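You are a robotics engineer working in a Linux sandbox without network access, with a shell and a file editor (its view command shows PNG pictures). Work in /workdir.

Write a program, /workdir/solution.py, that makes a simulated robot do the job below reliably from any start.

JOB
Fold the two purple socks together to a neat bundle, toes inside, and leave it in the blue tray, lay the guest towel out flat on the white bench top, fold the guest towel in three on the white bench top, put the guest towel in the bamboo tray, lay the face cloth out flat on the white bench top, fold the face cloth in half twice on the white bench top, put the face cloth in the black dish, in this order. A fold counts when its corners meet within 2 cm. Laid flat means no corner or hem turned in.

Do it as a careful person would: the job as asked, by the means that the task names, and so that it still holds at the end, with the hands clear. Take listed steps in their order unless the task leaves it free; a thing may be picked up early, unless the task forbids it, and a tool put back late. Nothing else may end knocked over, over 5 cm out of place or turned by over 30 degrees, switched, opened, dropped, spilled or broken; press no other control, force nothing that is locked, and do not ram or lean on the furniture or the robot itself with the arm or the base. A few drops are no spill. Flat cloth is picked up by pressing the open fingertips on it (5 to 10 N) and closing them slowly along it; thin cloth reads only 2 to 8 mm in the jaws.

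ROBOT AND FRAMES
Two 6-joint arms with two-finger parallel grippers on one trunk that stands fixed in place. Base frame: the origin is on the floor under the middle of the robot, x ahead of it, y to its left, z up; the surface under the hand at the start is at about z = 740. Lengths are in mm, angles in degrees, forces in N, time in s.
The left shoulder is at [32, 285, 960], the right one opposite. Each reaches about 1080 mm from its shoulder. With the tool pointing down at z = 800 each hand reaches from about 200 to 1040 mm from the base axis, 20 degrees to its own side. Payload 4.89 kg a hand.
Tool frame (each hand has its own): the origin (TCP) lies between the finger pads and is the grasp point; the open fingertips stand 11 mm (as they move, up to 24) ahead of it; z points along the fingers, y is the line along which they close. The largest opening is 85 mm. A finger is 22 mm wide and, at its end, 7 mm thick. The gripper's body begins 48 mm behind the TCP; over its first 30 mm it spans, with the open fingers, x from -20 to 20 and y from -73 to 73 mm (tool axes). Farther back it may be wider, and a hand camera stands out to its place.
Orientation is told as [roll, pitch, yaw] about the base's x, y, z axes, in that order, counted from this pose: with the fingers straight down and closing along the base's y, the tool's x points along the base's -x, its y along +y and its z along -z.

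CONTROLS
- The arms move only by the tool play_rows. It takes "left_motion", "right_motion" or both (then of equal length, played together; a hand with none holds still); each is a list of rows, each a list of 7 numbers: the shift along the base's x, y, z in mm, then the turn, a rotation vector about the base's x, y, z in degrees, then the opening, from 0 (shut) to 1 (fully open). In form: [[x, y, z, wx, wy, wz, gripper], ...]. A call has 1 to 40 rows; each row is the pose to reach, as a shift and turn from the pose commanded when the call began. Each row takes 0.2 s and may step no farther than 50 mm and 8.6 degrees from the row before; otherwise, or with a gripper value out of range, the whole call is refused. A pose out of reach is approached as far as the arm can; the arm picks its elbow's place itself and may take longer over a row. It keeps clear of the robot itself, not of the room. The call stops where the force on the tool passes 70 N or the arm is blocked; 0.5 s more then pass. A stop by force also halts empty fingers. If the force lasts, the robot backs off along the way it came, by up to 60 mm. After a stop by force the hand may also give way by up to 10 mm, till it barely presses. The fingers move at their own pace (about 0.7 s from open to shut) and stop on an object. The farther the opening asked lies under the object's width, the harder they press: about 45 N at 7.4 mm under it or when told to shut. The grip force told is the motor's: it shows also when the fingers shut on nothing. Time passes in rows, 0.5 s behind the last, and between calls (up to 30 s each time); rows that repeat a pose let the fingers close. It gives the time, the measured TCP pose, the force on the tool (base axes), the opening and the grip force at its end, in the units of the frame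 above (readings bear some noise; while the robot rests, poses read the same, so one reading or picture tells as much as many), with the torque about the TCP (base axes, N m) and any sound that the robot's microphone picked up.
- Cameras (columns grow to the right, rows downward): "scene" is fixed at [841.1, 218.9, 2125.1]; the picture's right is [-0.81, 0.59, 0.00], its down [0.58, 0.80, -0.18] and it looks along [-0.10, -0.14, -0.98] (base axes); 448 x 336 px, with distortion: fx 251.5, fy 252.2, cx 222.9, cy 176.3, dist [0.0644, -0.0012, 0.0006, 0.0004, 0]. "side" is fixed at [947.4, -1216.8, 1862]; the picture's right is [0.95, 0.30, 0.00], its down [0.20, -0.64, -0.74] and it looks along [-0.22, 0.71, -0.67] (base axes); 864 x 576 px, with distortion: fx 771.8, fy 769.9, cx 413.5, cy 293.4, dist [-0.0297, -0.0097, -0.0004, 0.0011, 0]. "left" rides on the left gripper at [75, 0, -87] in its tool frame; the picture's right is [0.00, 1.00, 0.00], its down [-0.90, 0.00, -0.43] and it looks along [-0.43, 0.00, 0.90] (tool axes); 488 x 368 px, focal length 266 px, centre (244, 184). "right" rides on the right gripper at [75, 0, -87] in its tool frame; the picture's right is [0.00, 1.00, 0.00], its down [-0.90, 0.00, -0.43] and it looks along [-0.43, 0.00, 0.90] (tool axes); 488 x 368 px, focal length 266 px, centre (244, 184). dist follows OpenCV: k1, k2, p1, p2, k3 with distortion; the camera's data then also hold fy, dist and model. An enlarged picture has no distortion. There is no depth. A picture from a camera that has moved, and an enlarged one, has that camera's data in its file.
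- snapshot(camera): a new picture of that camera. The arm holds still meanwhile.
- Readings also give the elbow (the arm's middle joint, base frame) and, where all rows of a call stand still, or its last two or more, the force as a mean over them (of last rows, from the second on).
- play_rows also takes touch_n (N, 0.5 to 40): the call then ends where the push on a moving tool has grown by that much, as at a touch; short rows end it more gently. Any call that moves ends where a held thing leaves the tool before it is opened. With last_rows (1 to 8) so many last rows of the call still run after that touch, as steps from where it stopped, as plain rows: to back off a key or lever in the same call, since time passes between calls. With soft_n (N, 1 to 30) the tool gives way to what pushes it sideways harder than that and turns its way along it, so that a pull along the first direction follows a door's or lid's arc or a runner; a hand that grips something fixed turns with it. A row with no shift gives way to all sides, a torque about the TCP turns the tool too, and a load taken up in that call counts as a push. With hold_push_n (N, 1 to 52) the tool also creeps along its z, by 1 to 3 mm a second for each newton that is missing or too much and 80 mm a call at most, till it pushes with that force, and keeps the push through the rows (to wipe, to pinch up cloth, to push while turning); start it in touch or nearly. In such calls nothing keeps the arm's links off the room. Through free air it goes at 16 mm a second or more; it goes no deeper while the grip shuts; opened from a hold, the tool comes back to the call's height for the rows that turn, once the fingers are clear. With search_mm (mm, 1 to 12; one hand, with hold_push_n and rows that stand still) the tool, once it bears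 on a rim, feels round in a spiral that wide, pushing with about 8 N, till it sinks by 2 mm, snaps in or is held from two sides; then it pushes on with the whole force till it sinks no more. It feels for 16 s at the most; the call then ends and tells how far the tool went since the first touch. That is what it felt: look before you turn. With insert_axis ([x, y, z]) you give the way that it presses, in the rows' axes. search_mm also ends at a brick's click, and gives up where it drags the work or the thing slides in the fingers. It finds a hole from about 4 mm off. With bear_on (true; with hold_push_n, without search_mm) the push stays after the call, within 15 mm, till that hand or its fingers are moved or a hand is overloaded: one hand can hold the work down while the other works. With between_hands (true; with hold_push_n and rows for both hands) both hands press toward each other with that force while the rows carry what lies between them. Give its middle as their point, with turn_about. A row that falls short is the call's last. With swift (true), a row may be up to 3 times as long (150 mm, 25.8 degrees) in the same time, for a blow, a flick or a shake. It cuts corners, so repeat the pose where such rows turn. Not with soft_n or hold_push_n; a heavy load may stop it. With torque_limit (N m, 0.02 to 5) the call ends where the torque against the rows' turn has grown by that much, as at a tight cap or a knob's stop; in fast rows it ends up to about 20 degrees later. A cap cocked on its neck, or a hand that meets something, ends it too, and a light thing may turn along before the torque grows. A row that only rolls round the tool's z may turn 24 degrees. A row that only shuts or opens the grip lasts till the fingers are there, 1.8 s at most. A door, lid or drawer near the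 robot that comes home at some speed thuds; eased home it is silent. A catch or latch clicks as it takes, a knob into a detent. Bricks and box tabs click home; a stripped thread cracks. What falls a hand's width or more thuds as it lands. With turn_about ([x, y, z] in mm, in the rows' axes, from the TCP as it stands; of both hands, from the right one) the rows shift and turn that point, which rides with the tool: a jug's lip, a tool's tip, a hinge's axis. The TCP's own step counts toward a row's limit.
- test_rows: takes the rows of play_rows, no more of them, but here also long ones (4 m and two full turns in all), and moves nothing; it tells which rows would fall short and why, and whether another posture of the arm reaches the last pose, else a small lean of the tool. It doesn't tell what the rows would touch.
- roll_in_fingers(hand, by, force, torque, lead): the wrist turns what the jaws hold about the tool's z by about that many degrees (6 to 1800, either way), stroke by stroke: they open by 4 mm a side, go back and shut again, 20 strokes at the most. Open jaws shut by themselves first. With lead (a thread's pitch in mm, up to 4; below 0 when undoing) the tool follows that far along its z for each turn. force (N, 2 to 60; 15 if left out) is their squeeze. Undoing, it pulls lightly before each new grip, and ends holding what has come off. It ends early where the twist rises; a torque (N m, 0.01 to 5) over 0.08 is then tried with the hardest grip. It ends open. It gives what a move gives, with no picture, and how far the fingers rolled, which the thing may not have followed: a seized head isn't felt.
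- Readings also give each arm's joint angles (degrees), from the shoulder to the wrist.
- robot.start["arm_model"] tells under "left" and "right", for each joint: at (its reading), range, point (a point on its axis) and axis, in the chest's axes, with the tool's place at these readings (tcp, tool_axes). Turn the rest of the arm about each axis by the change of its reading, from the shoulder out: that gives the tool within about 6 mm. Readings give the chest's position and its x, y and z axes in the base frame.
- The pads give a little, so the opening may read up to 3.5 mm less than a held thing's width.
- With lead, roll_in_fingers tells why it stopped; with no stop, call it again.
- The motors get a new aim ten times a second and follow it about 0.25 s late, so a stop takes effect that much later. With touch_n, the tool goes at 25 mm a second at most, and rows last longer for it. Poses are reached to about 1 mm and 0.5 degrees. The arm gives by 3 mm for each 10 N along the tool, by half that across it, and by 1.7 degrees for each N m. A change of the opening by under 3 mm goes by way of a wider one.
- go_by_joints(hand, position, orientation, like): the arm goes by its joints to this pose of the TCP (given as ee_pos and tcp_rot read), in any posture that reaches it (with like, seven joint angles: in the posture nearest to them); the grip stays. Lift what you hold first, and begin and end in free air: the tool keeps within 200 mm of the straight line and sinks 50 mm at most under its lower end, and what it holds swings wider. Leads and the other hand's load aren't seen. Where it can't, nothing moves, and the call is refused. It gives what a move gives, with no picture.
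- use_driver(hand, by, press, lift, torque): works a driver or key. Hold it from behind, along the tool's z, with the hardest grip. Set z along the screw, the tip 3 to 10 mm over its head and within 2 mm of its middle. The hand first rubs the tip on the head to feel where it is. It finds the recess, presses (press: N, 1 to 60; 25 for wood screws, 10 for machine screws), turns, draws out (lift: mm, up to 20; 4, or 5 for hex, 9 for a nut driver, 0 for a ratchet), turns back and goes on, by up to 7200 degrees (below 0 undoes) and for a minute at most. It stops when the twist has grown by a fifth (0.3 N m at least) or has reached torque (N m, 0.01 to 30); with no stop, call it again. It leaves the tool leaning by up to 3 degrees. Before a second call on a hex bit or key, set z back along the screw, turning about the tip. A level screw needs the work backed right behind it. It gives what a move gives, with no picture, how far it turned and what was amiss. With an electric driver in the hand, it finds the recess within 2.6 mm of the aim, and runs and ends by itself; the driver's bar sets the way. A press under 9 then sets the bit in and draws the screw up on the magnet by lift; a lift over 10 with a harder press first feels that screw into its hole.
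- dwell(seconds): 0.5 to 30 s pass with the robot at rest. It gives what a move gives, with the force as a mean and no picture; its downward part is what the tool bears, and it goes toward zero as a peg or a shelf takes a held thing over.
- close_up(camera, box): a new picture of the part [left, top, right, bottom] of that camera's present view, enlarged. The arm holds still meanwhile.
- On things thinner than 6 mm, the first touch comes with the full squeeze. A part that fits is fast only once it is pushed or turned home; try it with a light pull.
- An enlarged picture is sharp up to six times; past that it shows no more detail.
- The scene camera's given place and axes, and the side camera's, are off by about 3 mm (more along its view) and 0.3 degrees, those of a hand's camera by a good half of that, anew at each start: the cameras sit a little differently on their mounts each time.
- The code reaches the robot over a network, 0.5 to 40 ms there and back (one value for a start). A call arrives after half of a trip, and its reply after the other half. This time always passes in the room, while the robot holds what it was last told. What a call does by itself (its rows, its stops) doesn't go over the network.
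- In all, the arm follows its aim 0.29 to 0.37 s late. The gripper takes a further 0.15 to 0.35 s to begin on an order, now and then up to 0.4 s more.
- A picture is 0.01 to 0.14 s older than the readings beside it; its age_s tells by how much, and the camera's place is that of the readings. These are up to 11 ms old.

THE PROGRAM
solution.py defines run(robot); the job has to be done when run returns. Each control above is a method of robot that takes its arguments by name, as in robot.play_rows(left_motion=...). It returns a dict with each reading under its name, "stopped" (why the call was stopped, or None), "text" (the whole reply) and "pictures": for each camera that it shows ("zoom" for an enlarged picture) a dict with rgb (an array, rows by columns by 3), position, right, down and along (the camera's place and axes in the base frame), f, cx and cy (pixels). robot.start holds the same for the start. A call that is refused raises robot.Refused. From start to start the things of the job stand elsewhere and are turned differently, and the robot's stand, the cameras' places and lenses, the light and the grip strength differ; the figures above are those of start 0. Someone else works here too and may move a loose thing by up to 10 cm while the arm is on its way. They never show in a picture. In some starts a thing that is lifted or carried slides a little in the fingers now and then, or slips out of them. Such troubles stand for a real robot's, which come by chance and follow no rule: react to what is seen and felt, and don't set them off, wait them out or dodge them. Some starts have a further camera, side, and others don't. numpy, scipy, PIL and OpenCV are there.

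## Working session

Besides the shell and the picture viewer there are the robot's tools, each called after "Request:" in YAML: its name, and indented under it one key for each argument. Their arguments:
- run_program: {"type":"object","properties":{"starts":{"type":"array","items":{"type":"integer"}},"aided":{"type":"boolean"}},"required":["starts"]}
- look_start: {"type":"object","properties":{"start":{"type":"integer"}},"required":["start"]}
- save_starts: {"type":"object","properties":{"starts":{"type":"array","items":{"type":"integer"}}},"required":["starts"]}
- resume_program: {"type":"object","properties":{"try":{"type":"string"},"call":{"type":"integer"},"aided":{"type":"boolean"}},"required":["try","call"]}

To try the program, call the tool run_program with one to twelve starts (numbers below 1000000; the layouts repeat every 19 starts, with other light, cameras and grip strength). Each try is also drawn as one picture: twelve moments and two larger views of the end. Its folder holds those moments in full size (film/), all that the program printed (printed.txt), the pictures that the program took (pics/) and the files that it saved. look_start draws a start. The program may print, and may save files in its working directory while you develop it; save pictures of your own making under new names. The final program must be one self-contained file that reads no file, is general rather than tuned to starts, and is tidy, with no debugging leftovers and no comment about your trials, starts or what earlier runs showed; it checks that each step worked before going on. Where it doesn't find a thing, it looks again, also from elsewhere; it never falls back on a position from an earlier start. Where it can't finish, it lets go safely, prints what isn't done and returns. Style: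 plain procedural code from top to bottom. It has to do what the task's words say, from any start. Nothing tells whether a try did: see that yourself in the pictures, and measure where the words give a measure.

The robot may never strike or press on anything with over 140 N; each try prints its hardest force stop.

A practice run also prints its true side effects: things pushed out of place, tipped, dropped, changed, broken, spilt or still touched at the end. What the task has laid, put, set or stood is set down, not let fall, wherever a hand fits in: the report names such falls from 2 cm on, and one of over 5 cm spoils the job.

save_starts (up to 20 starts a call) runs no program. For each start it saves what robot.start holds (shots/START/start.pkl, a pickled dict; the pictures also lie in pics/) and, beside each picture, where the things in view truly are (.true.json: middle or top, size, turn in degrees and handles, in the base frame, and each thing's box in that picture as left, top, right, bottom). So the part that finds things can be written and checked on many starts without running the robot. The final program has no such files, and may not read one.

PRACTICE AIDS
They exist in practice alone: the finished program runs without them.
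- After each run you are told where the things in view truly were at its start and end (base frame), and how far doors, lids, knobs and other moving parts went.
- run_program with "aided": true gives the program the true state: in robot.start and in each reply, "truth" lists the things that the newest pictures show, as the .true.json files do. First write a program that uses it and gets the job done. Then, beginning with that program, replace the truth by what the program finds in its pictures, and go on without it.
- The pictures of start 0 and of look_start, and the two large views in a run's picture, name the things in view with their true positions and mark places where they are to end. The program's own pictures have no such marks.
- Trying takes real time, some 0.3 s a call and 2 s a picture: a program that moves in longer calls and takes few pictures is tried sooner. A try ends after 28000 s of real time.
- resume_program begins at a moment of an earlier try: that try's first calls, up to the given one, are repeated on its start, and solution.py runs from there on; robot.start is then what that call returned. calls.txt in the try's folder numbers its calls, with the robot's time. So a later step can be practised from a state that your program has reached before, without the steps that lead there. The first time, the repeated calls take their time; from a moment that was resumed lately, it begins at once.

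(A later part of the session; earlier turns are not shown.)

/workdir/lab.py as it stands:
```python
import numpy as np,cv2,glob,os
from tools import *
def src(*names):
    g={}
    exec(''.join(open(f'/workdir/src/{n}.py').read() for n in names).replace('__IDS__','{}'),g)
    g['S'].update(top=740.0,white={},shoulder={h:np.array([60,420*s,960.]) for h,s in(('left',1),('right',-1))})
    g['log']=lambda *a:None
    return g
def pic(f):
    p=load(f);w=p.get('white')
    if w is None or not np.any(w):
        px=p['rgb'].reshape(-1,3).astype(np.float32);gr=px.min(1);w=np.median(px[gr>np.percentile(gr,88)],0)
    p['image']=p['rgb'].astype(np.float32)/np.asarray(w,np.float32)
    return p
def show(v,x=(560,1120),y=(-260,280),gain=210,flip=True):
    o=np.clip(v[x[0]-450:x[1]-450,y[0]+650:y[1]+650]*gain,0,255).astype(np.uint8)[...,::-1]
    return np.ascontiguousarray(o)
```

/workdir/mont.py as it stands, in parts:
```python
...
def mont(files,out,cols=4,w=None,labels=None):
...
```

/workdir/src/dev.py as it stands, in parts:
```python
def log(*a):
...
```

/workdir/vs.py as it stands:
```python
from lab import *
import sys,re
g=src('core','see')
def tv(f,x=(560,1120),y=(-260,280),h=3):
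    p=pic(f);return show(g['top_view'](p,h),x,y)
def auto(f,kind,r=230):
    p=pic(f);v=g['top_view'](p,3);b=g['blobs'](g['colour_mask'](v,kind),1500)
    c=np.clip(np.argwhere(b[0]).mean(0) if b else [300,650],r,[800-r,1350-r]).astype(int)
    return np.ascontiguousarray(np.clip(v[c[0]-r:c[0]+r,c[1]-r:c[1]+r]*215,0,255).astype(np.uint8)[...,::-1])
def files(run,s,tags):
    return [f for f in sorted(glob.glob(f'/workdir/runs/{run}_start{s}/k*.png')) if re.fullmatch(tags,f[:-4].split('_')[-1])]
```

```bash
cd /workdir; cat > sm.sh <<'E'
#!/bin/bash
for d in runs/$1_start*; do echo "== ${d##*start} $(head -1 $d/log.txt | cut -c7- | grep '^{')"; grep -E "STEP|RETRY|FLAT|DROP|BOX|share [0-9]" $d/log.txt | sed -E 's/s\/[0-9]+:/:/; s/STEP the (\w+).*/STEP \1/; s/RETRY //; s/.*BOX (\w+) .*\]\]\] \[(\[.*\])\] [0-9.]+ (T|F).*/\1\2\3/; s/.* share ([0-9]+)\.[0-9]( [0-9]+)?.*/sh\1\2/; s/\.[0-9]//g; s/, /,/g; s/the cloth slipped or.*/SLIP/' | cut -c1-50 | tr '\n' '|' | cut -c1-1200; echo; done
E
chmod +x sm.sh; ./sm.sh 015
```

```text
== 212 {lax: 1, most: 15, fail: }
sh100|107: STEP socks|296: the next corner does not show|464: FLAT|fold1[280,273],[284,278]T|fold2[140,134],[280,290]T|tray[140,134],[282,282]T|sh100 100|547: STEP guest|636: SLIP|727: the next corner does not show|800: the next corner does not show|829: the fingers did not get the cloth|854: the fingers did not get the cloth|882: the fingers did not get the cloth|944: the cloth slipped|1072: FLAT|fold1[136,135],[274,273]T|fold2[138,138],[141,137]T|tray[147,137],[140,136]T|sh100 99|1143: STEP face|

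== 213 {lax: 1, most: 15, fail: }
sh100|120: STEP socks|288: FLAT|fold1[282,279],[287,278]T|fold2[140,137],[282,288]T|tray[139,140],[280,279]T|sh100 100|370: STEP guest|461: SLIP|494: the cloth slipped|631: FLAT|fold1[135,135],[273,273]T|fold2[137,135],[135,133]T|tray[140,134],[140,131]T|sh100 100|701: STEP face|

== 214 {lax: 1, most: 15, fail: cloth tray}
sh100|104: STEP socks|244: FLAT|fold1[272,273],[283,276]T|fold2[139,134],[279,287]T|tray[139,120],[282,276]F|sh100 100|326: STEP guest|546: SLIP|648: FLAT|fold1[134,134],[271,271]T|fold2[138,134],[137,134]T|tray[145,136],[139,137]T|708: TEST|847: FLAT|fold1[134,133],[271,271]T|fold2[137,135],[136,132]T|tray[142,136],[144,135]T|sh100 100|918: STEP face|

== 215 {lax: 1, most: 15, fail: cloth tray}
sh100|102: STEP socks|304: no corner came to hand|445: FLAT|fold1[278,280],[288,278]T|fold2[138,142],[282,290]T|tray[137,121],[273,277]F|sh100 100|528: STEP guest|649: FLAT|fold1[137,134],[274,277]T|fold2[139,140],[145,139]T|tray[145,142],[148,142]T|708: TEST|835: FLAT|fold1[137,135],[276,275]T|fold2[138,138],[136,139]T|tray[144,138],[137,135]T|sh100 100|904: STEP face|

== 216 {lax: 1, most: 15, fail: towel tray}
sh100|89: STEP socks|273: the next corner does not show|432: FLAT|fold1[275,284],[286,277]T|fold2[138,141],[282,291]T|tray[137,142],[282,284]T|507: TEST|764: FLAT|fold1[279,282],[284,276]T|fold2[145,141],[282,288]T|tray[145,140],[280,279]T|sh100 99|849: STEP guest|1039: FLAT|fold1[134,136],[273,272]T|fold2[137,136],[138,135]T|tray[140,136],[143,138]T|sh100 100|1107: STEP face|

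== 217 {lax: 1, most: 15, fail: }
sh100|110: STEP socks|208: the next corner does not show|438: FLAT|fold1[280,274],[286,276]T|fold2[142,142],[283,288]T|tray[140,136],[284,282]T|sh100 99|518: STEP guest|671: the fingers did not get the cloth|846: the next corner does not show|923: FLAT|fold1[136,136],[282,276]T|fold2[138,135],[140,139]T|tray[142,137],[148,141]T|sh100 100|998: STEP face|

== 218 {lax: 1, most: 15, fail: cloth tray}
sh100|87: STEP socks|193: the next corner does not show|317: FLAT|fold1[277,280],[285,277]T|fold2[147,140],[281,286]T|tray[146,137],[284,283]T|sh100 99|398: STEP guest|466: the fingers did not get the cloth|492: the fingers did not get the cloth|511: SLIP|635: FLAT|fold1[133,132],[272,274]T|fold2[136,135],[142,137]T|tray[137,137],[144,136]T|695: TEST|850: the cloth is not on the bench|969: FLAT|fold1[135,136],[274,274]T|fold2[139,134],[138,136]T|tray[143,136],[146,137]T|sh100 100|1038: STEP face|

== 219 {lax: 1, most: 15, fail: towel fold2}
sh100|106: STEP socks|368: FLAT|fold1[278,279],[285,276]T|fold2[137,138],[282,287]T|406: TEST|443: the fingers did not get the cloth|740: the next corner does not show|942: the next corner does not show|1111: the next corner does not show|1121: STEP guest|

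== 220 {lax: 1, most: 15, fail: cloth tray}
sh100|93: STEP socks|310: FLAT|fold1[275,283],[284,275]T|fold2[136,139],[280,288]T|tray[136,139],[282,282]T|sh100 99|396: STEP guest|527: FLAT|fold1[135,134],[270,273]T|fold2[138,137],[138,134]T|tray[145,140],[141,136]T|591: TEST|680: FLAT|fold1[136,136],[277,273]T|fold2[137,136],[137,136]T|tray[142,136],[143,136]T|sh100 100|749: STEP face|

== 221 {lax: 1, most: 15, fail: towel fold2}
sh100|89: STEP socks|228: FLAT|fold1[274,275],[287,277]T|fold2[135,137],[284,293]T|267: TEST|466: no corner came to hand|665: no corner came to hand|851: FLAT|fold1[277,278],[286,279]T|fold2[142,142],[281,291]T|tray[142,139],[284,285]T|sh100 100|935: STEP guest|1045: FLAT|fold1[134,135],[276,273]T|fold2[138,136],[137,135]T|tray[139,138],[142,136]T|sh100 100|1113: STEP face|

== 222 {lax: 1, most: 15, fail: }
sh100|86: STEP socks|297: FLAT|fold1[270,278],[285,278]T|fold2[138,143],[279,291]T|tray[136,141],[284,280]T|sh100 100|382: STEP guest|582: FLAT|fold1[137,135],[276,275]T|fold2[138,136],[137,138]T|tray[143,140],[143,139]T|sh100 100|649: STEP face|

== 223 {lax: 1, most: 15, fail: towel fold2}
sh100|88: STEP socks|389: FLAT|fold1[284,270],[288,276]T|fold2[141,137],[284,292]T|426: TEST|512: the fingers did not get the cloth|684: FLAT|fold1[281,282],[285,277]T|fold2[141,141],[284,287]T|tray[139,141],[282,283]T|sh100 99|769: STEP guest|890: FLAT|fold1[136,134],[272,277]T|fold2[137,136],[143,136]T|tray[143,141],[146,136]T|sh100 100|962: STEP face|
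```

```bash
cd /workdir && cat > m5.py <<'E'
from vs import *; from mont import mont
import sys
run=sys.argv[1];ss=sys.argv[2:];ims=[];lab=[]
def tow(f,h):
    v=g['top_view'](pic(f),h);b=g['blobs'](g['colour_mask'](v,'towel'),30000)
    if not b:return None
    c=np.argwhere(b[0]).mean(0).astype(int);R,C=105,180;v=np.pad(v,((R,R),(C,C),(0,0)))[c[0]:c[0]+2*R,c[1]:c[1]+2*C]
    v=np.clip(v/np.percentile(v[60:150,100:260,1],60)*170,0,255).astype(np.uint8)[...,::-1];v=cv2.resize(v,None,fx=2,fy=2,interpolation=cv2.INTER_CUBIC);cv2.line(v,(10,40),(10,80),(0,0,255),3)
    return v,c
for s in ss:
    last=None
    for f in files(run,s,'fold2|tray'):
        t='tray' in f;r=tow(f,17 if t else 10)
        if r is None:continue
        if not t and abs(r[1][1]-650)<100:last=r[0]
        elif t and last is not None:ims+=[last,r[0]];lab+=[s,s+' tray'];last=None
mont(ims,'v/a.png',6,330,lab)
E
python m5.py 015 212 213 214 215 216 217 218 219 220 221 222 223
```

```text
(no output)
```

View /workdir/v/a.png

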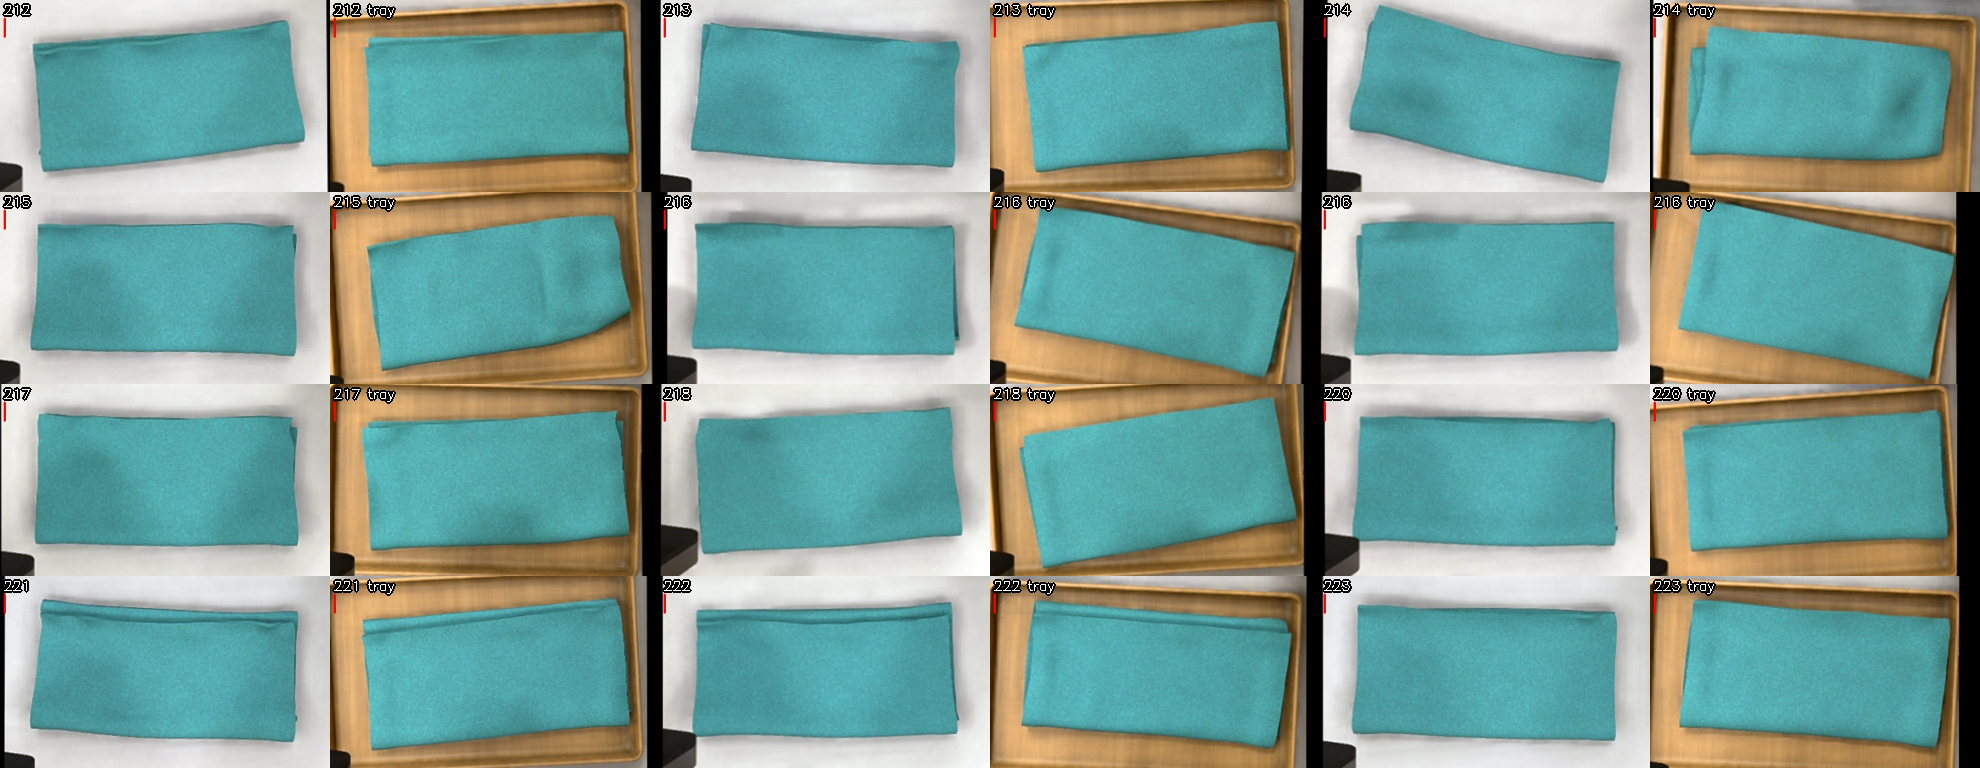

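```bash
cd /workdir && ls && wc -l src/*.py && cat build.py && cat src/core.py
```

```text
an1.py
an2.py
an3.py
an4.py
build.py
d3.py
d4.py
d5.py
d6.py
ed.py
kin.py
lab.py
lg.sh
m1.py
m2.py
m3.py
m4.py
m5.py
mock.py
mont.py
pics
runs
shots
sm.sh
solution.py
src
src_v1
src_v2
src_v3
src_v4
src_v5
start0
t.py
t_survey.py
tools.py
tri.py
v
vs.py
  222 src/core.py
   51 src/core0.py
   45 src/dev.py
   75 src/e1.py
   24 src/e2.py
   33 src/e3.py
   40 src/e4.py
   55 src/e5.py
  249 src/flat.py
   84 src/folds.py
  162 src/grip.py
   45 src/main.py
  336 src/see.py
  215 src/socks.py
    1 src/v5.py
    7 src/var.py
    3 src/var0.py
 1647 total
import sys
t=''.join(open(f'/workdir/src/{n}.py').read() for n in sys.argv[1:])
compile(t,'s','exec');open('/workdir/solution.py','w').write(t)
import time  #D
import cv2
import numpy as np
from scipy.ndimage import gaussian_filter1d, maximum_filter1d
from scipy.spatial.transform import Rotation

HANDS = ('left', 'right')
SIDE = {'left': 1, 'right': -1}
OTHER = {'left': 'right', 'right': 'left'}
MOST_LEAN = 44
TIME_LIMIT = 3600
DOWN = np.diag([-1.0, 1.0, -1.0])
MAP_X, MAP_Y, MAP_SHAPE = 450, -650, (800, 1350)
# Hue range, least saturation and least brightness, after white balance on the bench top.
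COLOURS = {'sock': (255, 325, 0.17, 0.09), 'towel': (150, 200, 0.2, 0.09), 'cloth': (37.5, 60, 0.35, 0.09),
           'blue tray': (203, 235, 0.35, 0.09), 'bamboo tray': (24, 37, 0.5, 0.3), 'basket': (12, 37, 0.22, 0.26)}
SIZES = {'towel': (280, 420), 'cloth': (270, 270)}
# Outer size (along x, along y) and height of the rim.
BOXES = {'basket': (335, 300, 65), 'blue tray': (170, 170, 32), 'bamboo tray': (210, 340, 26), 'black dish': (180, 180, 22)}
TRAYS = {'sock': 'blue tray', 'towel': 'bamboo tray', 'cloth': 'black dish'}
CONTENTS = {'basket': ('towel', 'cloth'), 'blue tray': ('sock',), 'bamboo tray': ('towel',), 'black dish': ('cloth',)}
BENCH = ((590, -620), (1200, -620), (1200, 640), (590, 640))
# A flat sock: the toe at the lower x, the heel at the higher y.
SOCK = np.array([(-191, -65), (-184, -71), (-136, -80), (-30, -19), (22, -19), (159, -80), (193, -10), (30, 72),
                 (-5, 80), (-40, 73), (-180, -7), (-194, -56)], float)
TOE, HEEL, CUFF, FOOT, LEG = (-186, -63), (-5, 41), (176, -45), (-0.868, -0.497), (0.905, -0.425)
S = {}


class Retry(Exception):
    """A step did not work: let go, look again and repeat it."""


def check(good, trouble):
    if not good:
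        raise Retry(trouble)


def time_left():
    return S['reply']['time_s'] < TIME_LIMIT


# ---------------------------------------------------------------- geometry

def vec(*a):
    return np.hstack(a).astype(float)


def unit(v):
    v = np.asarray(v, float)
    return v / max(np.linalg.norm(v), 1e-9)


def norm(v):
    return float(np.linalg.norm(v))


def heading(v):
    return float(np.degrees(np.arctan2(v[1], v[0])))


def toward(angle):
    return np.array([np.cos(np.radians(angle)), np.sin(np.radians(angle))])


def wrap(angle, period=360):
    return (angle + period / 2) % period - period / 2


def perp(v):
    return np.array([-v[1], v[0]])


# ---------------------------------------------------------------- arms
# A pose is [x, y, z, yaw, lean x, lean y, opening in mm]. The lean is the way
# the fingers point off the vertical, in degrees.

def axes(pose):
    lean = Rotation.from_rotvec([pose[5], -pose[4], 0], degrees=True)
    return (lean * Rotation.from_euler('z', pose[3], degrees=True)).as_matrix() @ DOWN


def keep(reply):
    S['reply'] = reply
    if reply.get('truth'): S['truth'] = reply['truth']  #D
    return reply


def here(hand):
    reply = S['reply']
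    turn = Rotation.from_euler('xyz', reply[hand + '_tcp_rot'], degrees=True)
    z = turn.apply([0, 0, -1])
    lean = unit(z[:2]) * np.degrees(np.arccos(np.clip(-z[2], -1, 1)))
    yaw = heading((Rotation.from_rotvec([-lean[1], lean[0], 0], degrees=True) * turn).apply([1, 0, 0]))
    joints = reply[hand + '_joint angles']
    near = SIDE[hand] * (joints[6] - joints[0])
    return vec(reply[hand + '_ee_pos'], near + wrap(yaw - near), lean, S['opening'][hand])


def arm_plane(hand, pose):
    """Heading of the arm's plane, and how far the arm is stretched, at a pose."""
    z = axes(pose)[:, 2]
    wrist = pose[:3] - 242 * z - S['shoulder'][hand]
    angle = heading(wrist) + SIDE[hand] * np.degrees(np.arcsin(134 / max(norm(wrist[:2]), 140)))
    across = vec(perp(toward(angle)), 0)
    wrist = wrist - across * (wrist @ across) - 100 * unit(np.cross(z, across))
    return angle, norm(wrist)


def in_reach(hand, pose, stretch=795):
    """The pose, leaning outward as much as the arm needs to get there; failing that, drawn in."""
    pose = np.array(pose, float)
    outward = unit(pose[:2] - S['shoulder'][hand][:2])
    for _ in range(300):
        if arm_plane(hand, pose)[1] <= stretch:
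            break
        if norm(pose[4:6]) < MOST_LEAN:
            pose[4:6] += outward
        else:
            pose[:2] -= outward
    return pose


def raised(pose, by):
    return pose + vec(0, 0, by, 0, 0, 0, 0)


def play(ways, step=48, **options):
    """Move through waypoints; ways maps each hand to an equally long list of poses."""
    base = {h: here(h) for h in ways}
    last, rows = dict(base), []
    for i in range(len(next(iter(ways.values())))):
        goal = {h: np.array(ways[h][i], float) for h in ways}
        stride = step[i] if isinstance(step, (list, tuple)) else step
        turn = 23 if options.get('swift') else 8
        count = max(int(np.ceil(max(norm(goal[h][:3] - last[h][:3]) / stride,
                                    norm(goal[h][3:6] - last[h][3:6]) / turn, 1))) for h in ways)
        for k in range(1, count + 1):
            rows.append({h: last[h] + (goal[h] - last[h]) * k / count for h in ways})
        last = goal
    while rows:
        motion, part = {h + '_motion': [] for h in ways}, []
        for row in rows[:40]:
            turns = {h: Rotation.from_matrix(axes(row[h]) @ axes(base[h]).T).as_rotvec(degrees=True) for h in ways}
            if part and max(map(norm, turns.values())) > 150:
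                break
            part.append(row)
            for h in ways:
                opening = np.clip(row[h][6] / 85, 0, 1)
                motion[h + '_motion'].append(vec(row[h][:3] - base[h][:3], turns[h], opening).tolist())
        reply = keep(S['robot'].play_rows(**motion, **options))
        base, rows = part[-1], rows[len(part):]
        for h in ways:
            S['opening'][h] = base[h][6]
        if reply['stopped']:
            if not options.get('touch_n') or 'as much as' not in reply['stopped']: log('   STOP', reply['stopped'])  #D
            return False
    return True


def force(hand):
    reply = S['reply']
    return np.array(reply.get(hand + '_mean force', reply[hand + '_wrist_force']), float)


def width(hand):
    return S['reply'][hand + '_width']


def holds(hand):
    return S['opening'][hand] == 0 and width(hand) > 1.2


def carry(ways, step=44):
    """Move, and make sure that the shut hands still hold their cloth."""
    done = play({hand: [in_reach(hand, pose, 803) for pose in way] for hand, way in ways.items()}, step)
    check(done and all(holds(hand) for hand in HANDS if S['opening'][hand] == 0), 'the cloth slipped or the arm was stopped')


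def tip_length(opening):
    return 24 - 57 * (1 - np.sqrt(1 - (opening / 114 - 0.087) ** 2))


def tip_offset(pose):
    """From the TCP to the middle between the fingertips, at the height of their lowest edge."""
    frame = axes(pose)
    offset = frame[:, 2] * tip_length(pose[6])
    offset[2] -= 9 * abs(frame[2, 0]) + (pose[6] / 2 + 5) * abs(frame[2, 1])
    return offset


def tip_pose(xy, z, yaw, lean, opening):
    pose = vec(xy, z, yaw, lean, opening)
    pose[:3] -= tip_offset(pose)
    return pose


def tip_at(hand, xy, height, yaw, lean=(0, 0), opening=0, stretch=800):
    """The pose with the fingertips this high over the bench, leaning outward if the arm needs it."""
    lean, outward = vec(lean), unit(vec(xy) - S['shoulder'][hand][:2])
    pose = tip_pose(xy, S['top'] + height, yaw, lean, opening)
    while arm_plane(hand, pose)[1] > stretch and norm(lean) < MOST_LEAN:
        lean = lean + outward
        pose = tip_pose(xy, S['top'] + height, yaw, lean, opening)
    return pose


def tip_of(hand):
    pose = here(hand)
    return pose[:3] + tip_offset(pose)


def begin(robot):
    S['robot'] = robot
    keep(robot.start)
    S['t0'] = time.time()  #D
    S['opening'] = {h: 0.0 if robot.start[h + '_grasp_force'] > 10 else robot.start[h + '_width'] for h in HANDS}
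    S['shoulder'] = {h: vec(60, 420 * SIDE[h], 960) for h in HANDS}
    S['top'] = 740.0
    S['white'], S['tried'], S['hem passes'] = {}, [], 0
```

```bash
cd /workdir && cat src/folds.py && cat src/main.py && cat src/dev.py src/var.py src/var0.py
```

```text
# ---------------------------------------------------------------- folding and stowing

def fold_hem(ends, marks, under, pull=0):
    """Both hands take a hem next to its ends, the left one first, and lay these on the marks."""
    along, onto = unit(ends[1] - ends[0]), unit(marks[1] - marks[0])
    sign = np.sign(perp(along) @ np.mean(marks - ends, 0))
    half = norm(ends[1] - ends[0]) / 2 - 20
    grips = {hand: edge_grip(ends.mean(0) - SIDE[hand] * half * along, sign * perp(along), -90 * SIDE[hand]) for hand in HANDS}
    targets = {hand: (marks.mean(0) - SIDE[hand] * (half - 1) * onto - sign * perp(along) * pull, sign * perp(onto)) for hand in HANDS}
    fold(grips, targets, under, pull)


def measure(kind, middle, size, slack, level, tag):
    """Look at a folded cloth. A layer that misses its mark changes the length of a side, so check all four; its mask."""
    mask = look_over(kind, middle, vec(size) / 2 + 35, level, tag)
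    spans = spans_of(mask)
    log('BOX', tag, box_of(mask), spans, 100 * mask.sum() / np.prod(size_of(box_of(mask))), np.all(np.abs(spans.T - size) < slack))  #D
    if S['fail'] == kind + ' ' + tag: S['fail'] = None; raise Retry('TEST')  #D
    if S['lax']: return mask  #D
    check(np.all(np.abs(spans.T - size) < slack) and mask.sum() > 0.85 * np.prod(size_of(box_of(mask))), 'the corners do not meet')
    return mask


def fold_in_three(corners):
    """Lay the near third on the middle one, then the far third on both; the stack's corners."""
    near, far = corners
    along, pull = unit(np.mean(far - near, 0)), max(0, far[:, 0].max() - 950)
    fold_hem(near, near + (far - near) * 2 / 3, 3, pull)
    near, far = box_of(measure('towel', far.mean(0) - along * (pull + 140), (276, 282), (10, 14), 6, 'fold1'))
    fold_hem(far, near - along * 12, 8)
    box = box_of(measure('towel', near.mean(0) + along * 70, (139, 284), (10, 14), 10, 'fold2'))
    oblique('right', box[:, 1].mean(0), 85, 120, 'bend')  #D
    return box


def fold_in_four(corners):
    """Lay the far half on the near one, then the left half on the right one; the stack's corners."""
    near, far = corners
    along = unit(np.mean(far - near, 0))
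    # Set a little to the right, the upper layer makes up for its shorter way round the second fold.
    fold_hem(far, near - along * 6 - perp(along) * 9, 3)
    box = box_of(measure('cloth', near.mean(0) + along * 67, (135, 272), (8, 12), 6, 'fold1'))
    left, right = box.mean(0)
    inward = unit(right - left)
    fold({'left': edge_grip(left, inward, 0, 2)}, {'left': (right - inward - perp(inward) * 4, inward)}, 22, release=45, back=30)
    mask = measure('cloth', right - inward * 68, (137, 137), 9, 12, 'fold2')
    oblique('right', box_of(mask)[0, 1], 45, 45, 'corner')  #D
    return box_of(mask)


def line_up(grips, spot, along):
    """Both hands move the folded towel to a spot before its tray; then the right one lets go."""
    spots, yaw = {'left': spot, 'right': spot - along * norm(tip_of('left') - tip_of('right'))}, nearest_yaw(along, 0)
    carry({hand: [tip_at(hand, tip_of(hand)[:2], 32, grips[hand]['yaw']), tip_at(hand, spots[hand], 32, yaw), tip_at(hand, spots[hand], 14, yaw)]
           for hand in HANDS}, 22)
    let_go({'right': -along * 30}, 46)


def stow(kind, box):
    """Draw a folded stack by its left end over the rim into its tray. It stays level, so that its layers keep their places."""
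    name = TRAYS[kind]
    layers, opening, depth, size = {'towel': (3, 46, 120, (139, 284)), 'cloth': (4, 40, 60, (137, 137))}[kind]
    survey(['left'])
    ends = dict(zip(HANDS, box.mean(0)))
    grips = {hand: edge_grip(ends[hand], unit(ends[OTHER[hand]] - ends[hand]), 0, layers, opening)
             for hand in (HANDS if kind == 'towel' else ['left'])}
    middle, along = S[name]['middle'], toward(S[name]['turn'] + 90)
    entry, goal = middle - along * (BOXES[name][1] / 2 + 70), middle + along * depth
    pinch(grips)
    if 'right' in grips:
        line_up(grips, entry - along * 25, along)
    yaw, lean = nearest_yaw(along, 0), along * 24
    way = [(tip_of('left')[:2], 22, here('left')[3], lean * 0.3), (entry, 47, yaw, lean), (goal - along * 55, 47, yaw, lean),
           (goal, 27, yaw, lean * (goal[1] > 450))]
    carry({'left': [tip_at('left', *point) for point in way]}, [20, 26, 26, 14])
    log('in tray', tip_of('left'), force('left'))  #D
    let_go({'left': along * 5}, 55, 25)
    mask = measure(kind, middle, size, 12, 17, 'tray')
    log('share', share_in(mask, name) * 100, share_in(mask, name, -6) * 100, box_of(mask).mean(1) - middle, S[name])  #D
    oblique('left', *((box_of(mask)[0, 1], 45, 45, 'dcorner') if kind == 'cloth' else (box_of(mask)[:, 1].mean(0), 85, 120, 'tend')))  #D
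    if S['lax']: return  #D
    check(share_in(mask, name) > 0.95, 'it is not in the ' + name)


# ---------------------------------------------------------------- the job

def do_socks(again):
    if again:
        gather_socks()
    stow_socks(*bundle_socks())


def do_towel(again):
    stow('towel', fold_in_three(lay_flat('towel')))


def do_cloth(again):
    stow('cloth', fold_in_four(lay_flat('cloth')))


def finish(step):
    """Repeat a step of the job till it has worked; else what stood in its way."""
    trouble = None
    for _ in range(12):
        try:
            survey()
            return step(trouble is not None)
        except (Retry, S['robot'].Refused) as error:
            trouble = str(error)
            log('RETRY', trouble)  #D
            put_down()
        if not time_left():
            break
    return trouble


def run(robot):
    begin(robot)
    variant()  #D
    steps = [('the socks bundled in the blue tray', do_socks), ('the guest towel folded in the bamboo tray', do_towel),
             ('the face cloth folded in the black dish', do_cloth)]
    for done, (name, step) in enumerate(steps):
        trouble = finish(step)
        log('STEP', name, trouble)  #D
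        if trouble:
            print('Not done:', ', '.join(name for name, _ in steps[done:]), '-', trouble)
            return
    play({hand: [rest_pose(hand)] for hand in HANDS})
    print('Done.')

def log(*a):
    def f(x):
        if isinstance(x, np.ndarray): return str(np.round(x, 1).tolist())
        if isinstance(x, (float, np.floating)): return f'{x:.1f}'
        if isinstance(x, (list, tuple)): return '[' + ', '.join(map(f, x)) + ']'
        if isinstance(x, dict): return '{' + ', '.join(f'{k}: {f(v)}' for k, v in x.items()) + '}'
        return str(x)
    with open('log.txt', 'a') as o:
        o.write(f"{S['reply']['time_s']:.0f}s/{time.time() - S['t0']:.0f}: " + ' '.join(map(f, a)) + '\n')

def true(name):
    t = S.get('truth', [])
    return [x for x in t if x['name'] == name]

def keep_picture(tag, picture):
    import pickle
    S['n'] = S.get('n', 0) + 1
    name = f"k{S['n']:03d}_{tag}"
    cv2.imwrite(name + '.png', picture['rgb'][..., ::-1])
    import json
    json.dump({'cam': {k: np.asarray(v).tolist() for k, v in picture.items() if k != 'rgb'}, 'truth': S.get('truth'), 't': S['reply']['time_s'],
               'hands': {h: here(h).tolist() for h in HANDS}}, open(name + '.json', 'w'))
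    return picture

def overview(tag, cam='side', lo=(560, -260, 740), hi=(1120, 260, 800)):
    if cam not in S:
        S[cam] = S['robot'].start.get('pictures', {}).get(cam) or S['robot'].snapshot(camera=cam)['pictures'][cam]
    c = S[cam]
    uv = project(c, [[x, y, z] for x in (lo[0], hi[0]) for y in (lo[1], hi[1]) for z in (lo[2], hi[2])])
    H, W = c['rgb'].shape[:2]
    return keep_picture(tag, S['robot'].close_up(camera=cam, box=[int(v) for v in (*np.maximum(uv.min(0), 0), *np.minimum(uv.max(0), [W, H]))])['pictures']['zoom'])

def near_view(tag, p, r=70, cam='side'):
    return overview(tag, cam, (p[0] - r, p[1] - r, 740), (p[0] + r, p[1] + r, 740 + r))


def oblique(hand, xy, yaw, radius, tag):
    pose = vec(0, 0, 0, yaw, toward(yaw) * 27, 85)
    frame = axes(pose)
    pose[:3] = vec(xy, S['top'] + 8) - frame @ [-0.43, 0, 0.903] * (190 if radius < 60 else 230) - frame @ [75, 0, -87]
    go_alone(hand, in_reach(hand, raised(pose, 80)))
    play({hand: [in_reach(hand, pose)]})
    photo(hand, vec(xy - radius * 0.7, 740), vec(xy + radius * 0.7, 760), tag)
    play({hand: [in_reach(hand, raised(pose, 110))]})

def variant():
    global TIME_LIMIT
    TIME_LIMIT = 1100
    r = np.random.default_rng(int(S['robot'].start['pictures']['left']['rgb'].astype(np.int64).sum()))
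    v = {'lax': 1, 'most': 15, 'fail': r.choice(['towel fold2', 'towel tray', 'cloth fold2', 'cloth tray', 'towel tray', 'cloth tray', '', ''])}
    S.update(v); log(v)

def variant():
    S.update({'lax': 0, 'most': 15, 'fail': None})
```

```bash
cd /workdir && cat src/see.py
```

```text
# ---------------------------------------------------------------- pictures

def project(picture, points):
    d = np.asarray(points, float) - picture['position']
    depth = np.maximum(d @ picture['along'], 1e-3)
    x, y = np.clip(d @ picture['right'] / depth, -9, 9), np.clip(d @ picture['down'] / depth, -9, 9)
    return np.stack([picture['cx'] + picture['f'] * x, picture['cy'] + picture['f'] * y], -1) - 0.5


def balance(picture, hand):
    """Scale a picture's colours so that the bench top is white."""
    rgb = picture['rgb'].astype(np.float32)
    if hand not in S['white']:
        pixels = rgb.reshape(-1, 3)
        grey = pixels.min(1)
        S['white'][hand] = np.median(pixels[grey >= np.percentile(grey, 88)], 0)
    picture['image'] = rgb / S['white'][hand]
    return picture


def photo(hand, low=None, high=None, tag='p'):
    """A picture of the hand's camera: the whole view, or enlarged to the box between two points."""
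    if low is None:
        reply = S['robot'].snapshot(camera=hand)
        picture = reply['pictures'][hand]
    else:
        pose = here(hand)
        frame = axes(pose)
        camera = {'position': pose[:3] + frame @ [75, 0, -87], 'right': frame[:, 1], 'down': frame @ [-0.903, 0, -0.43],
                  'along': frame @ [-0.43, 0, 0.903], 'f': 266, 'cx': 244, 'cy': 184}
        uv = project(camera, [[x, y, z] for x in (low[0], high[0]) for y in (low[1], high[1]) for z in (low[2], high[2])])
        full = np.array([488, 368])
        size = full * np.clip(np.max(np.ptp(uv, axis=0) / full), 0.2, 1)
        corner = np.clip((uv.min(0) + uv.max(0) - size) / 2, 0, full - size)
        reply = S['robot'].close_up(camera=hand, box=[int(v) for v in (*corner, *(corner + size))])
        picture = reply['pictures']['zoom']
    if reply.get('truth'): S['truth'] = reply['truth']  #D
    keep_picture(tag, dict(picture, white=S['white'].get(hand, np.zeros(3))))  #D
    return balance(dict(picture), hand)


def top_view(picture, height=2):
    """The picture as a map of a level plane: one pixel a mm, rows along x, columns along y."""
    plane = np.array([[0, 1, MAP_X], [1, 0, MAP_Y], [0, 0, S['top'] + height]], float)
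    plane[:, 2] -= picture['position']
    lens = np.array([[picture['f'], 0, picture['cx'] - 0.5], [0, picture['f'], picture['cy'] - 0.5], [0, 0, 1]])
    warp = lens @ np.array([picture['right'], picture['down'], picture['along']]) @ plane
    view = cv2.warpPerspective(picture['image'], warp, MAP_SHAPE[::-1], flags=cv2.INTER_LINEAR | cv2.WARP_INVERSE_MAP)
    rows, columns = np.ogrid[:MAP_SHAPE[0], :MAP_SHAPE[1]]
    view[warp[2, 0] * columns + warp[2, 1] * rows + warp[2, 2] <= 0] = 0
    return view


def colour_mask(image, kind, least=None):
    hsv = cv2.cvtColor(cv2.GaussianBlur(image, (0, 0), 0.8), cv2.COLOR_RGB2HSV)
    hue, saturation, value = np.moveaxis(hsv, -1, 0)
    if kind == 'black dish':
        return (value > 0.01) & (value < 0.36) & (saturation < 0.3)
    low, high, pale, dark = COLOURS[kind]
    return (hue > low) & (hue < high) & (saturation > (least or pale)) & (value > dark)


def disc(radius):
    return cv2.getStructuringElement(cv2.MORPH_ELLIPSE, (2 * radius + 1,) * 2)


def blobs(mask, least=300):
    """The connected parts of a mask, without specks and holes, largest first."""
    mask = cv2.morphologyEx(mask.astype(np.uint8), cv2.MORPH_CLOSE, disc(1))
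    mask = cv2.morphologyEx(mask, cv2.MORPH_OPEN, disc(1))
    contours = cv2.findContours(mask, cv2.RETR_EXTERNAL, cv2.CHAIN_APPROX_NONE)[0]
    contours = sorted((c for c in contours if cv2.contourArea(c) >= least), key=cv2.contourArea, reverse=True)
    return [cv2.drawContours(np.zeros_like(mask), [c], 0, 1, -1).astype(bool) for c in contours]


def points_of(mask):
    return np.argwhere(mask) + vec(MAP_X, MAP_Y)


def cells(points):
    index = np.clip(np.round(np.asarray(points) - [MAP_X, MAP_Y]).astype(int), 0, np.array(MAP_SHAPE) - 1)
    return index[..., 0], index[..., 1]


def outline(mask):
    """The mask's border as points 1 mm apart, running anticlockwise."""
    contour = max(cv2.findContours(mask.astype(np.uint8), cv2.RETR_EXTERNAL, cv2.CHAIN_APPROX_NONE)[0], key=len)
    line = gaussian_filter1d(contour[:, 0, ::-1] + vec(MAP_X, MAP_Y), 1.5, axis=0, mode='wrap')
    if np.sum(line[:, 0] * np.roll(line[:, 1], -1) - line[:, 1] * np.roll(line[:, 0], -1)) < 0:
        line = line[::-1]
    line = np.vstack([line, line[:1]])
    run = vec(0, np.cumsum(np.linalg.norm(np.diff(line, axis=0), axis=1)))
    return np.stack([np.interp(np.arange(int(run[-1])), run, line[:, k]) for k in (0, 1)], 1)


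def turning(line, span=20):
    """By how many degrees the outline turns outward at each point."""
    before, after = line - np.roll(line, span, 0), np.roll(line, -span, 0) - line
    return wrap(np.degrees(np.arctan2(after[:, 1], after[:, 0]) - np.arctan2(before[:, 1], before[:, 0])))


def inward_at(line, index, span=28):
    chord = line[(index + span) % len(line)] - line[index - span]
    return unit(perp(chord))


def sharpest_near(line, index, reach=12):
    near = np.arange(index - reach, index + reach + 1) % len(line)
    return int(near[np.argmax(turning(line, 10)[near])])


def corners_of(mask):
    """The outline's corners, each with its flaw: next to 0 for a sharp right angle between straight hems."""
    line = outline(mask)
    turn = turning(line)
    found = []
    for peak in np.nonzero((turn > 35) & (turn == maximum_filter1d(turn, 41, mode='wrap')))[0]:
        index = sharpest_near(line, peak, 6)
        sides, crooked = [], 0
        for way in (1, -1):
            points = line[(index + way * np.arange(7, 50)) % len(line)]
            middle = points.mean(0)
            along = np.linalg.svd(points - middle)[2][0]
            along *= np.sign(along @ (points[-1] - points[0]))
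            crooked = max(crooked, np.std((points - middle) @ perp(along)))
            sides.append((middle, along))
        (a, u), (b, v) = sides
        meet = a + u * ((b - a) @ perp(v)) / (u @ perp(v) or 1e-9)
        blunt = np.linalg.norm(line - meet, axis=1).min()
        angle = np.degrees(np.arccos(np.clip(u @ v, -1, 1)))
        flaw = abs(angle - 90) / 12 + max(0, crooked - 0.4) + min(max(0, blunt - 2.5) / 2, 5)
        found.append({'at': meet if blunt < 5 else line[index], 'inward': inward_at(line, index), 'angle': angle, 'flaw': flaw,
                      'index': index})
    return found


def in_order(points):
    """Four corners as [[near left, near right], [far left, far right]]."""
    points = sorted(points, key=lambda p: -p[1])
    return np.array([sorted(side, key=lambda p: p[0]) for side in (points[:2], points[2:])]).swapaxes(0, 1)


def box_of(mask):
    """The corners of the smallest rectangle round a mask."""
    return in_order(cv2.boxPoints(cv2.minAreaRect(np.float32(outline(mask)))).astype(float))


def size_of(box):
    """A box's size along x and along y."""
    return vec(norm(np.mean(box[1] - box[0], 0)), norm(np.mean(box[:, 0] - box[:, 1], 0)))


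def spans_of(mask):
    """A mask's length along x by its right and left side, and along y by its near and far side."""
    box = box_of(mask)
    along = unit(box[1, 0] - box[0, 0])
    local = (points_of(mask) - box[0, 1]) @ np.array([along, perp(along)]).T
    return np.array([[np.ptp(local[np.abs(local[:, 1 - k] - at) < 6, k]) + 1 for at in (24, size_of(box)[1 - k] - 24)] for k in (0, 1)])


def placed(shape, fit):
    """Points given in a thing's own axes, as they lie on the bench."""
    along = toward(fit['turn'])
    return fit['middle'] + np.asarray(shape, float) @ np.array([along, fit['mirror'] * perp(along)])


def filled(polygon):
    corners = np.int32((np.asarray(polygon) - [MAP_X, MAP_Y])[:, ::-1] * 16)
    return cv2.fillPoly(np.zeros(MAP_SHAPE, np.uint8), [corners], 1, shift=4).astype(bool)


def rectangle(size):
    return np.array([(-1, -1), (1, -1), (1, 1), (-1, 1)]) * np.array(size[:2]) / 2


def fit_shape(mask, shape, turns, mirrors=(1,)):
    """Where a shape covers a mask best, and the share of it that is covered."""
    radius = 4 * int(np.linalg.norm(shape, axis=1).max() / 4 + 5)
    field = np.pad(mask.astype(np.float32), radius + 8)

    def best(part, scale, turns, mirror):
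        results = []
        for turn in turns:
            corners = (placed(shape, {'middle': radius, 'turn': turn, 'mirror': mirror}) / scale)[:, ::-1]
            stamp = cv2.fillPoly(np.zeros((2 * radius // scale + 1,) * 2, np.uint8), [np.int32(corners * 16)], 1, shift=4)
            stamp = np.float32(2.0 * stamp - cv2.dilate(stamp, disc(12 // scale)))
            _, score, _, where = cv2.minMaxLoc(cv2.matchTemplate(part, stamp, cv2.TM_CCORR))
            results.append((score, where[1] * scale, where[0] * scale, turn, mirror))
        return max(results)

    coarse = cv2.blur(field, (4, 4))[::4, ::4]
    rough = sorted((best(coarse, 4, part, mirror) for mirror in mirrors for part in np.array_split(turns, len(mirrors))), reverse=True)
    fine = []
    for _, row, column, turn, mirror in rough[:len(mirrors)]:
        row, column = max(row - 8, 0), max(column - 8, 0)
        part = field[row:row + 2 * radius + 17, column:column + 2 * radius + 17]
        score, down, right, turn, mirror = best(part, 1, turn + np.arange(-3, 3.1, 0.75), mirror)
        fine.append((score, row + down - 8, column + right - 8, turn, mirror))
    _, row, column, turn, mirror = max(fine)
    fit = {'middle': vec(row + MAP_X, column + MAP_Y), 'turn': float(turn), 'mirror': mirror}
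    fit['share'] = float(np.mean(mask[filled(placed(shape, fit))] > 0))
    return fit


def rim_of(name, margin=0):
    return placed(rectangle(vec(BOXES[name][:2]) + 2 * margin), S[name])


def free_bench():
    """The part of the bench top between the basket and the trays."""
    low, high = S['gap']
    return filled([(S['front'], low), (1200, low), (1200, high), (S['front'], high)])


def rim_gap(points, name):
    """How far points lie outside the rim of a tray or the basket."""
    along = toward(S[name]['turn'])
    local = (points - S[name]['middle']) @ np.array([along, perp(along)]).T
    return np.max(np.abs(local) - vec(BOXES[name][:2]) / 2, axis=-1)


def on_free_bench(xy, margin):
    return xy[0] > S['front'] + 4 and all(rim_gap(xy, name) > margin for name in BOXES)


def hand_for(xy):
    return 'left' if xy[1] > S['middle'][1] else 'right'


# ---------------------------------------------------------------- looking

def rest_pose(hand):
    return vec(660, 330, S['top'] + 240, 0, 0, 10, 85) if hand == 'left' else vec(660, -390, S['top'] + 240, 0, 0, 0, 85)


def drawn_in(hand, pose):
    """The pose, moved toward the robot as far as the arm and the cabinet need it."""
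    while pose[0] > 850 or pose[0] > 600 and arm_plane(hand, pose)[1] > 795:
        pose[0] -= 5
    return in_reach(hand, pose)


def look_pose(hand, xy, height=420):
    """A pose from which the hand's camera sees the bench round a point, most of it along x."""
    side = SIDE[hand]
    return drawn_in(hand, vec(xy[0], xy[1] + side * (0.27 * (height + 87) - 70), S['top'] + height, -90 * side, 0, 0, 85))


def survey_pose(hand, x=745, y=330):
    """A pose from which the left hand's camera sees the trays, the right one's the basket."""
    pose = vec(x, y, S['top'] + 420, 0, 0, 15, 85) if hand == 'left' else vec(x - 45, -y, S['top'] + 420, 0, 0, 0, 85)
    return in_reach(hand, pose)


def go_alone(hand, pose):
    check(play({hand: [pose], OTHER[hand]: [rest_pose(OTHER[hand])]}), 'the arm was stopped')


def see(hand, xy, radius, height=2, tag='see'):
    picture = photo(hand, vec(xy - radius, S['top']), vec(xy + radius, S['top'] + 20), tag)
    return top_view(picture, height)


def mask_of(view, kind):
    """What shows of a thing on the free bench, or None."""
    parts = [part for part in blobs(colour_mask(view, kind), 1500) if np.sum(part & free_bench()) > 1000]
    return np.any(parts, 0) if parts else None


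def look(kind, hand='left', tag='look'):
    """Look down on the free bench; the mask of the thing there, or None."""
    go_alone(hand, look_pose(hand, S['middle']))
    S['view'] = top_view(photo(hand, tag='wide'))
    mask = mask_of(S['view'], kind)
    if mask is None:
        return None
    points = points_of(mask)
    return mask_of(see(hand, (points.min(0) + points.max(0)) / 2, np.ptp(points, axis=0) / 2 + 25, tag=tag), kind)


def look_over(kind, xy, radius, level, tag='over'):
    """Look from straight above a point at a thing that stands about this high; its mask."""
    height = np.clip(2.4 * max(radius), 260, 400)
    go_alone('left', drawn_in('left', vec(xy[0], np.clip(xy[1] - 44, -200, 450), S['top'] + height, -90, 0, 18, 85)))
    view = see('left', xy, radius, level, tag)
    parts = blobs(colour_mask(view, kind), 1500)
    check(parts, 'cannot find the ' + kind)
    return parts[0]


def strayed(mask):
    """Whether a good part of a thing lies off the free bench."""
    return np.mean(free_bench()[mask]) < 0.7


def search(kind):
    """Look for a thing in the basket, on the trays and last on the free bench; its mask."""
    for hand, pose, anywhere in (('right', look_pose('right', S['basket']['middle'], 380), False), ('left', survey_pose('left'), False),
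                                 ('left', look_pose('left', S['middle']), True)):
        go_alone(hand, pose)
        S['view'] = top_view(photo(hand, tag='search'), 25)
        for part in blobs(colour_mask(S['view'], kind) & filled(BENCH), 4000):
            if anywhere or strayed(part):
                return part
    raise Retry('cannot find the ' + kind)


def survey(hands=HANDS):
    """Find the basket, the trays and the free part of the bench between them."""
    for x, y in ((745, 330), (790, 260), (700, 390)):
        play({hand: [survey_pose(hand, x, y) if hand in hands else rest_pose(hand)] for hand in HANDS})
        missing = []
        for hand in hands:
            picture = photo(hand, tag='survey')
            for name, size in BOXES.items():
                if (name == 'basket') != (hand == 'right'):
                    continue
                view = top_view(picture, size[2])
                mask = np.any([colour_mask(view, kind) for kind in (name, *CONTENTS[name])], 0) & filled(BENCH)
                fit = fit_shape(np.any(blobs(mask) + [mask], 0), rectangle(size), np.arange(-24, 25, 4))
                log(name, fit)  #D
                if fit['share'] > 0.7:
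                    S[name] = fit
                else:
                    missing.append(name)
            if hand == 'right' and 'front' not in S:
                bright = np.percentile(top_view(picture, 0)[60:220, 440:700].min(2), 70, axis=1)
                S['front'] = MAP_X + 60 + float(np.argmax(gaussian_filter1d(bright, 2, order=1)))
        if not missing:
            break
    check(all(name in S for name in BOXES), 'cannot find the ' + ' or the '.join(missing))
    S['gap'] = rim_of('basket')[:, 1].max(), min(rim_of(name)[:, 1].min() for name in TRAYS.values())
    S['middle'] = vec(S['front'] + 177, np.mean(S['gap']))
    log('front', S['front'], 'gap', S['gap'])  #D
```

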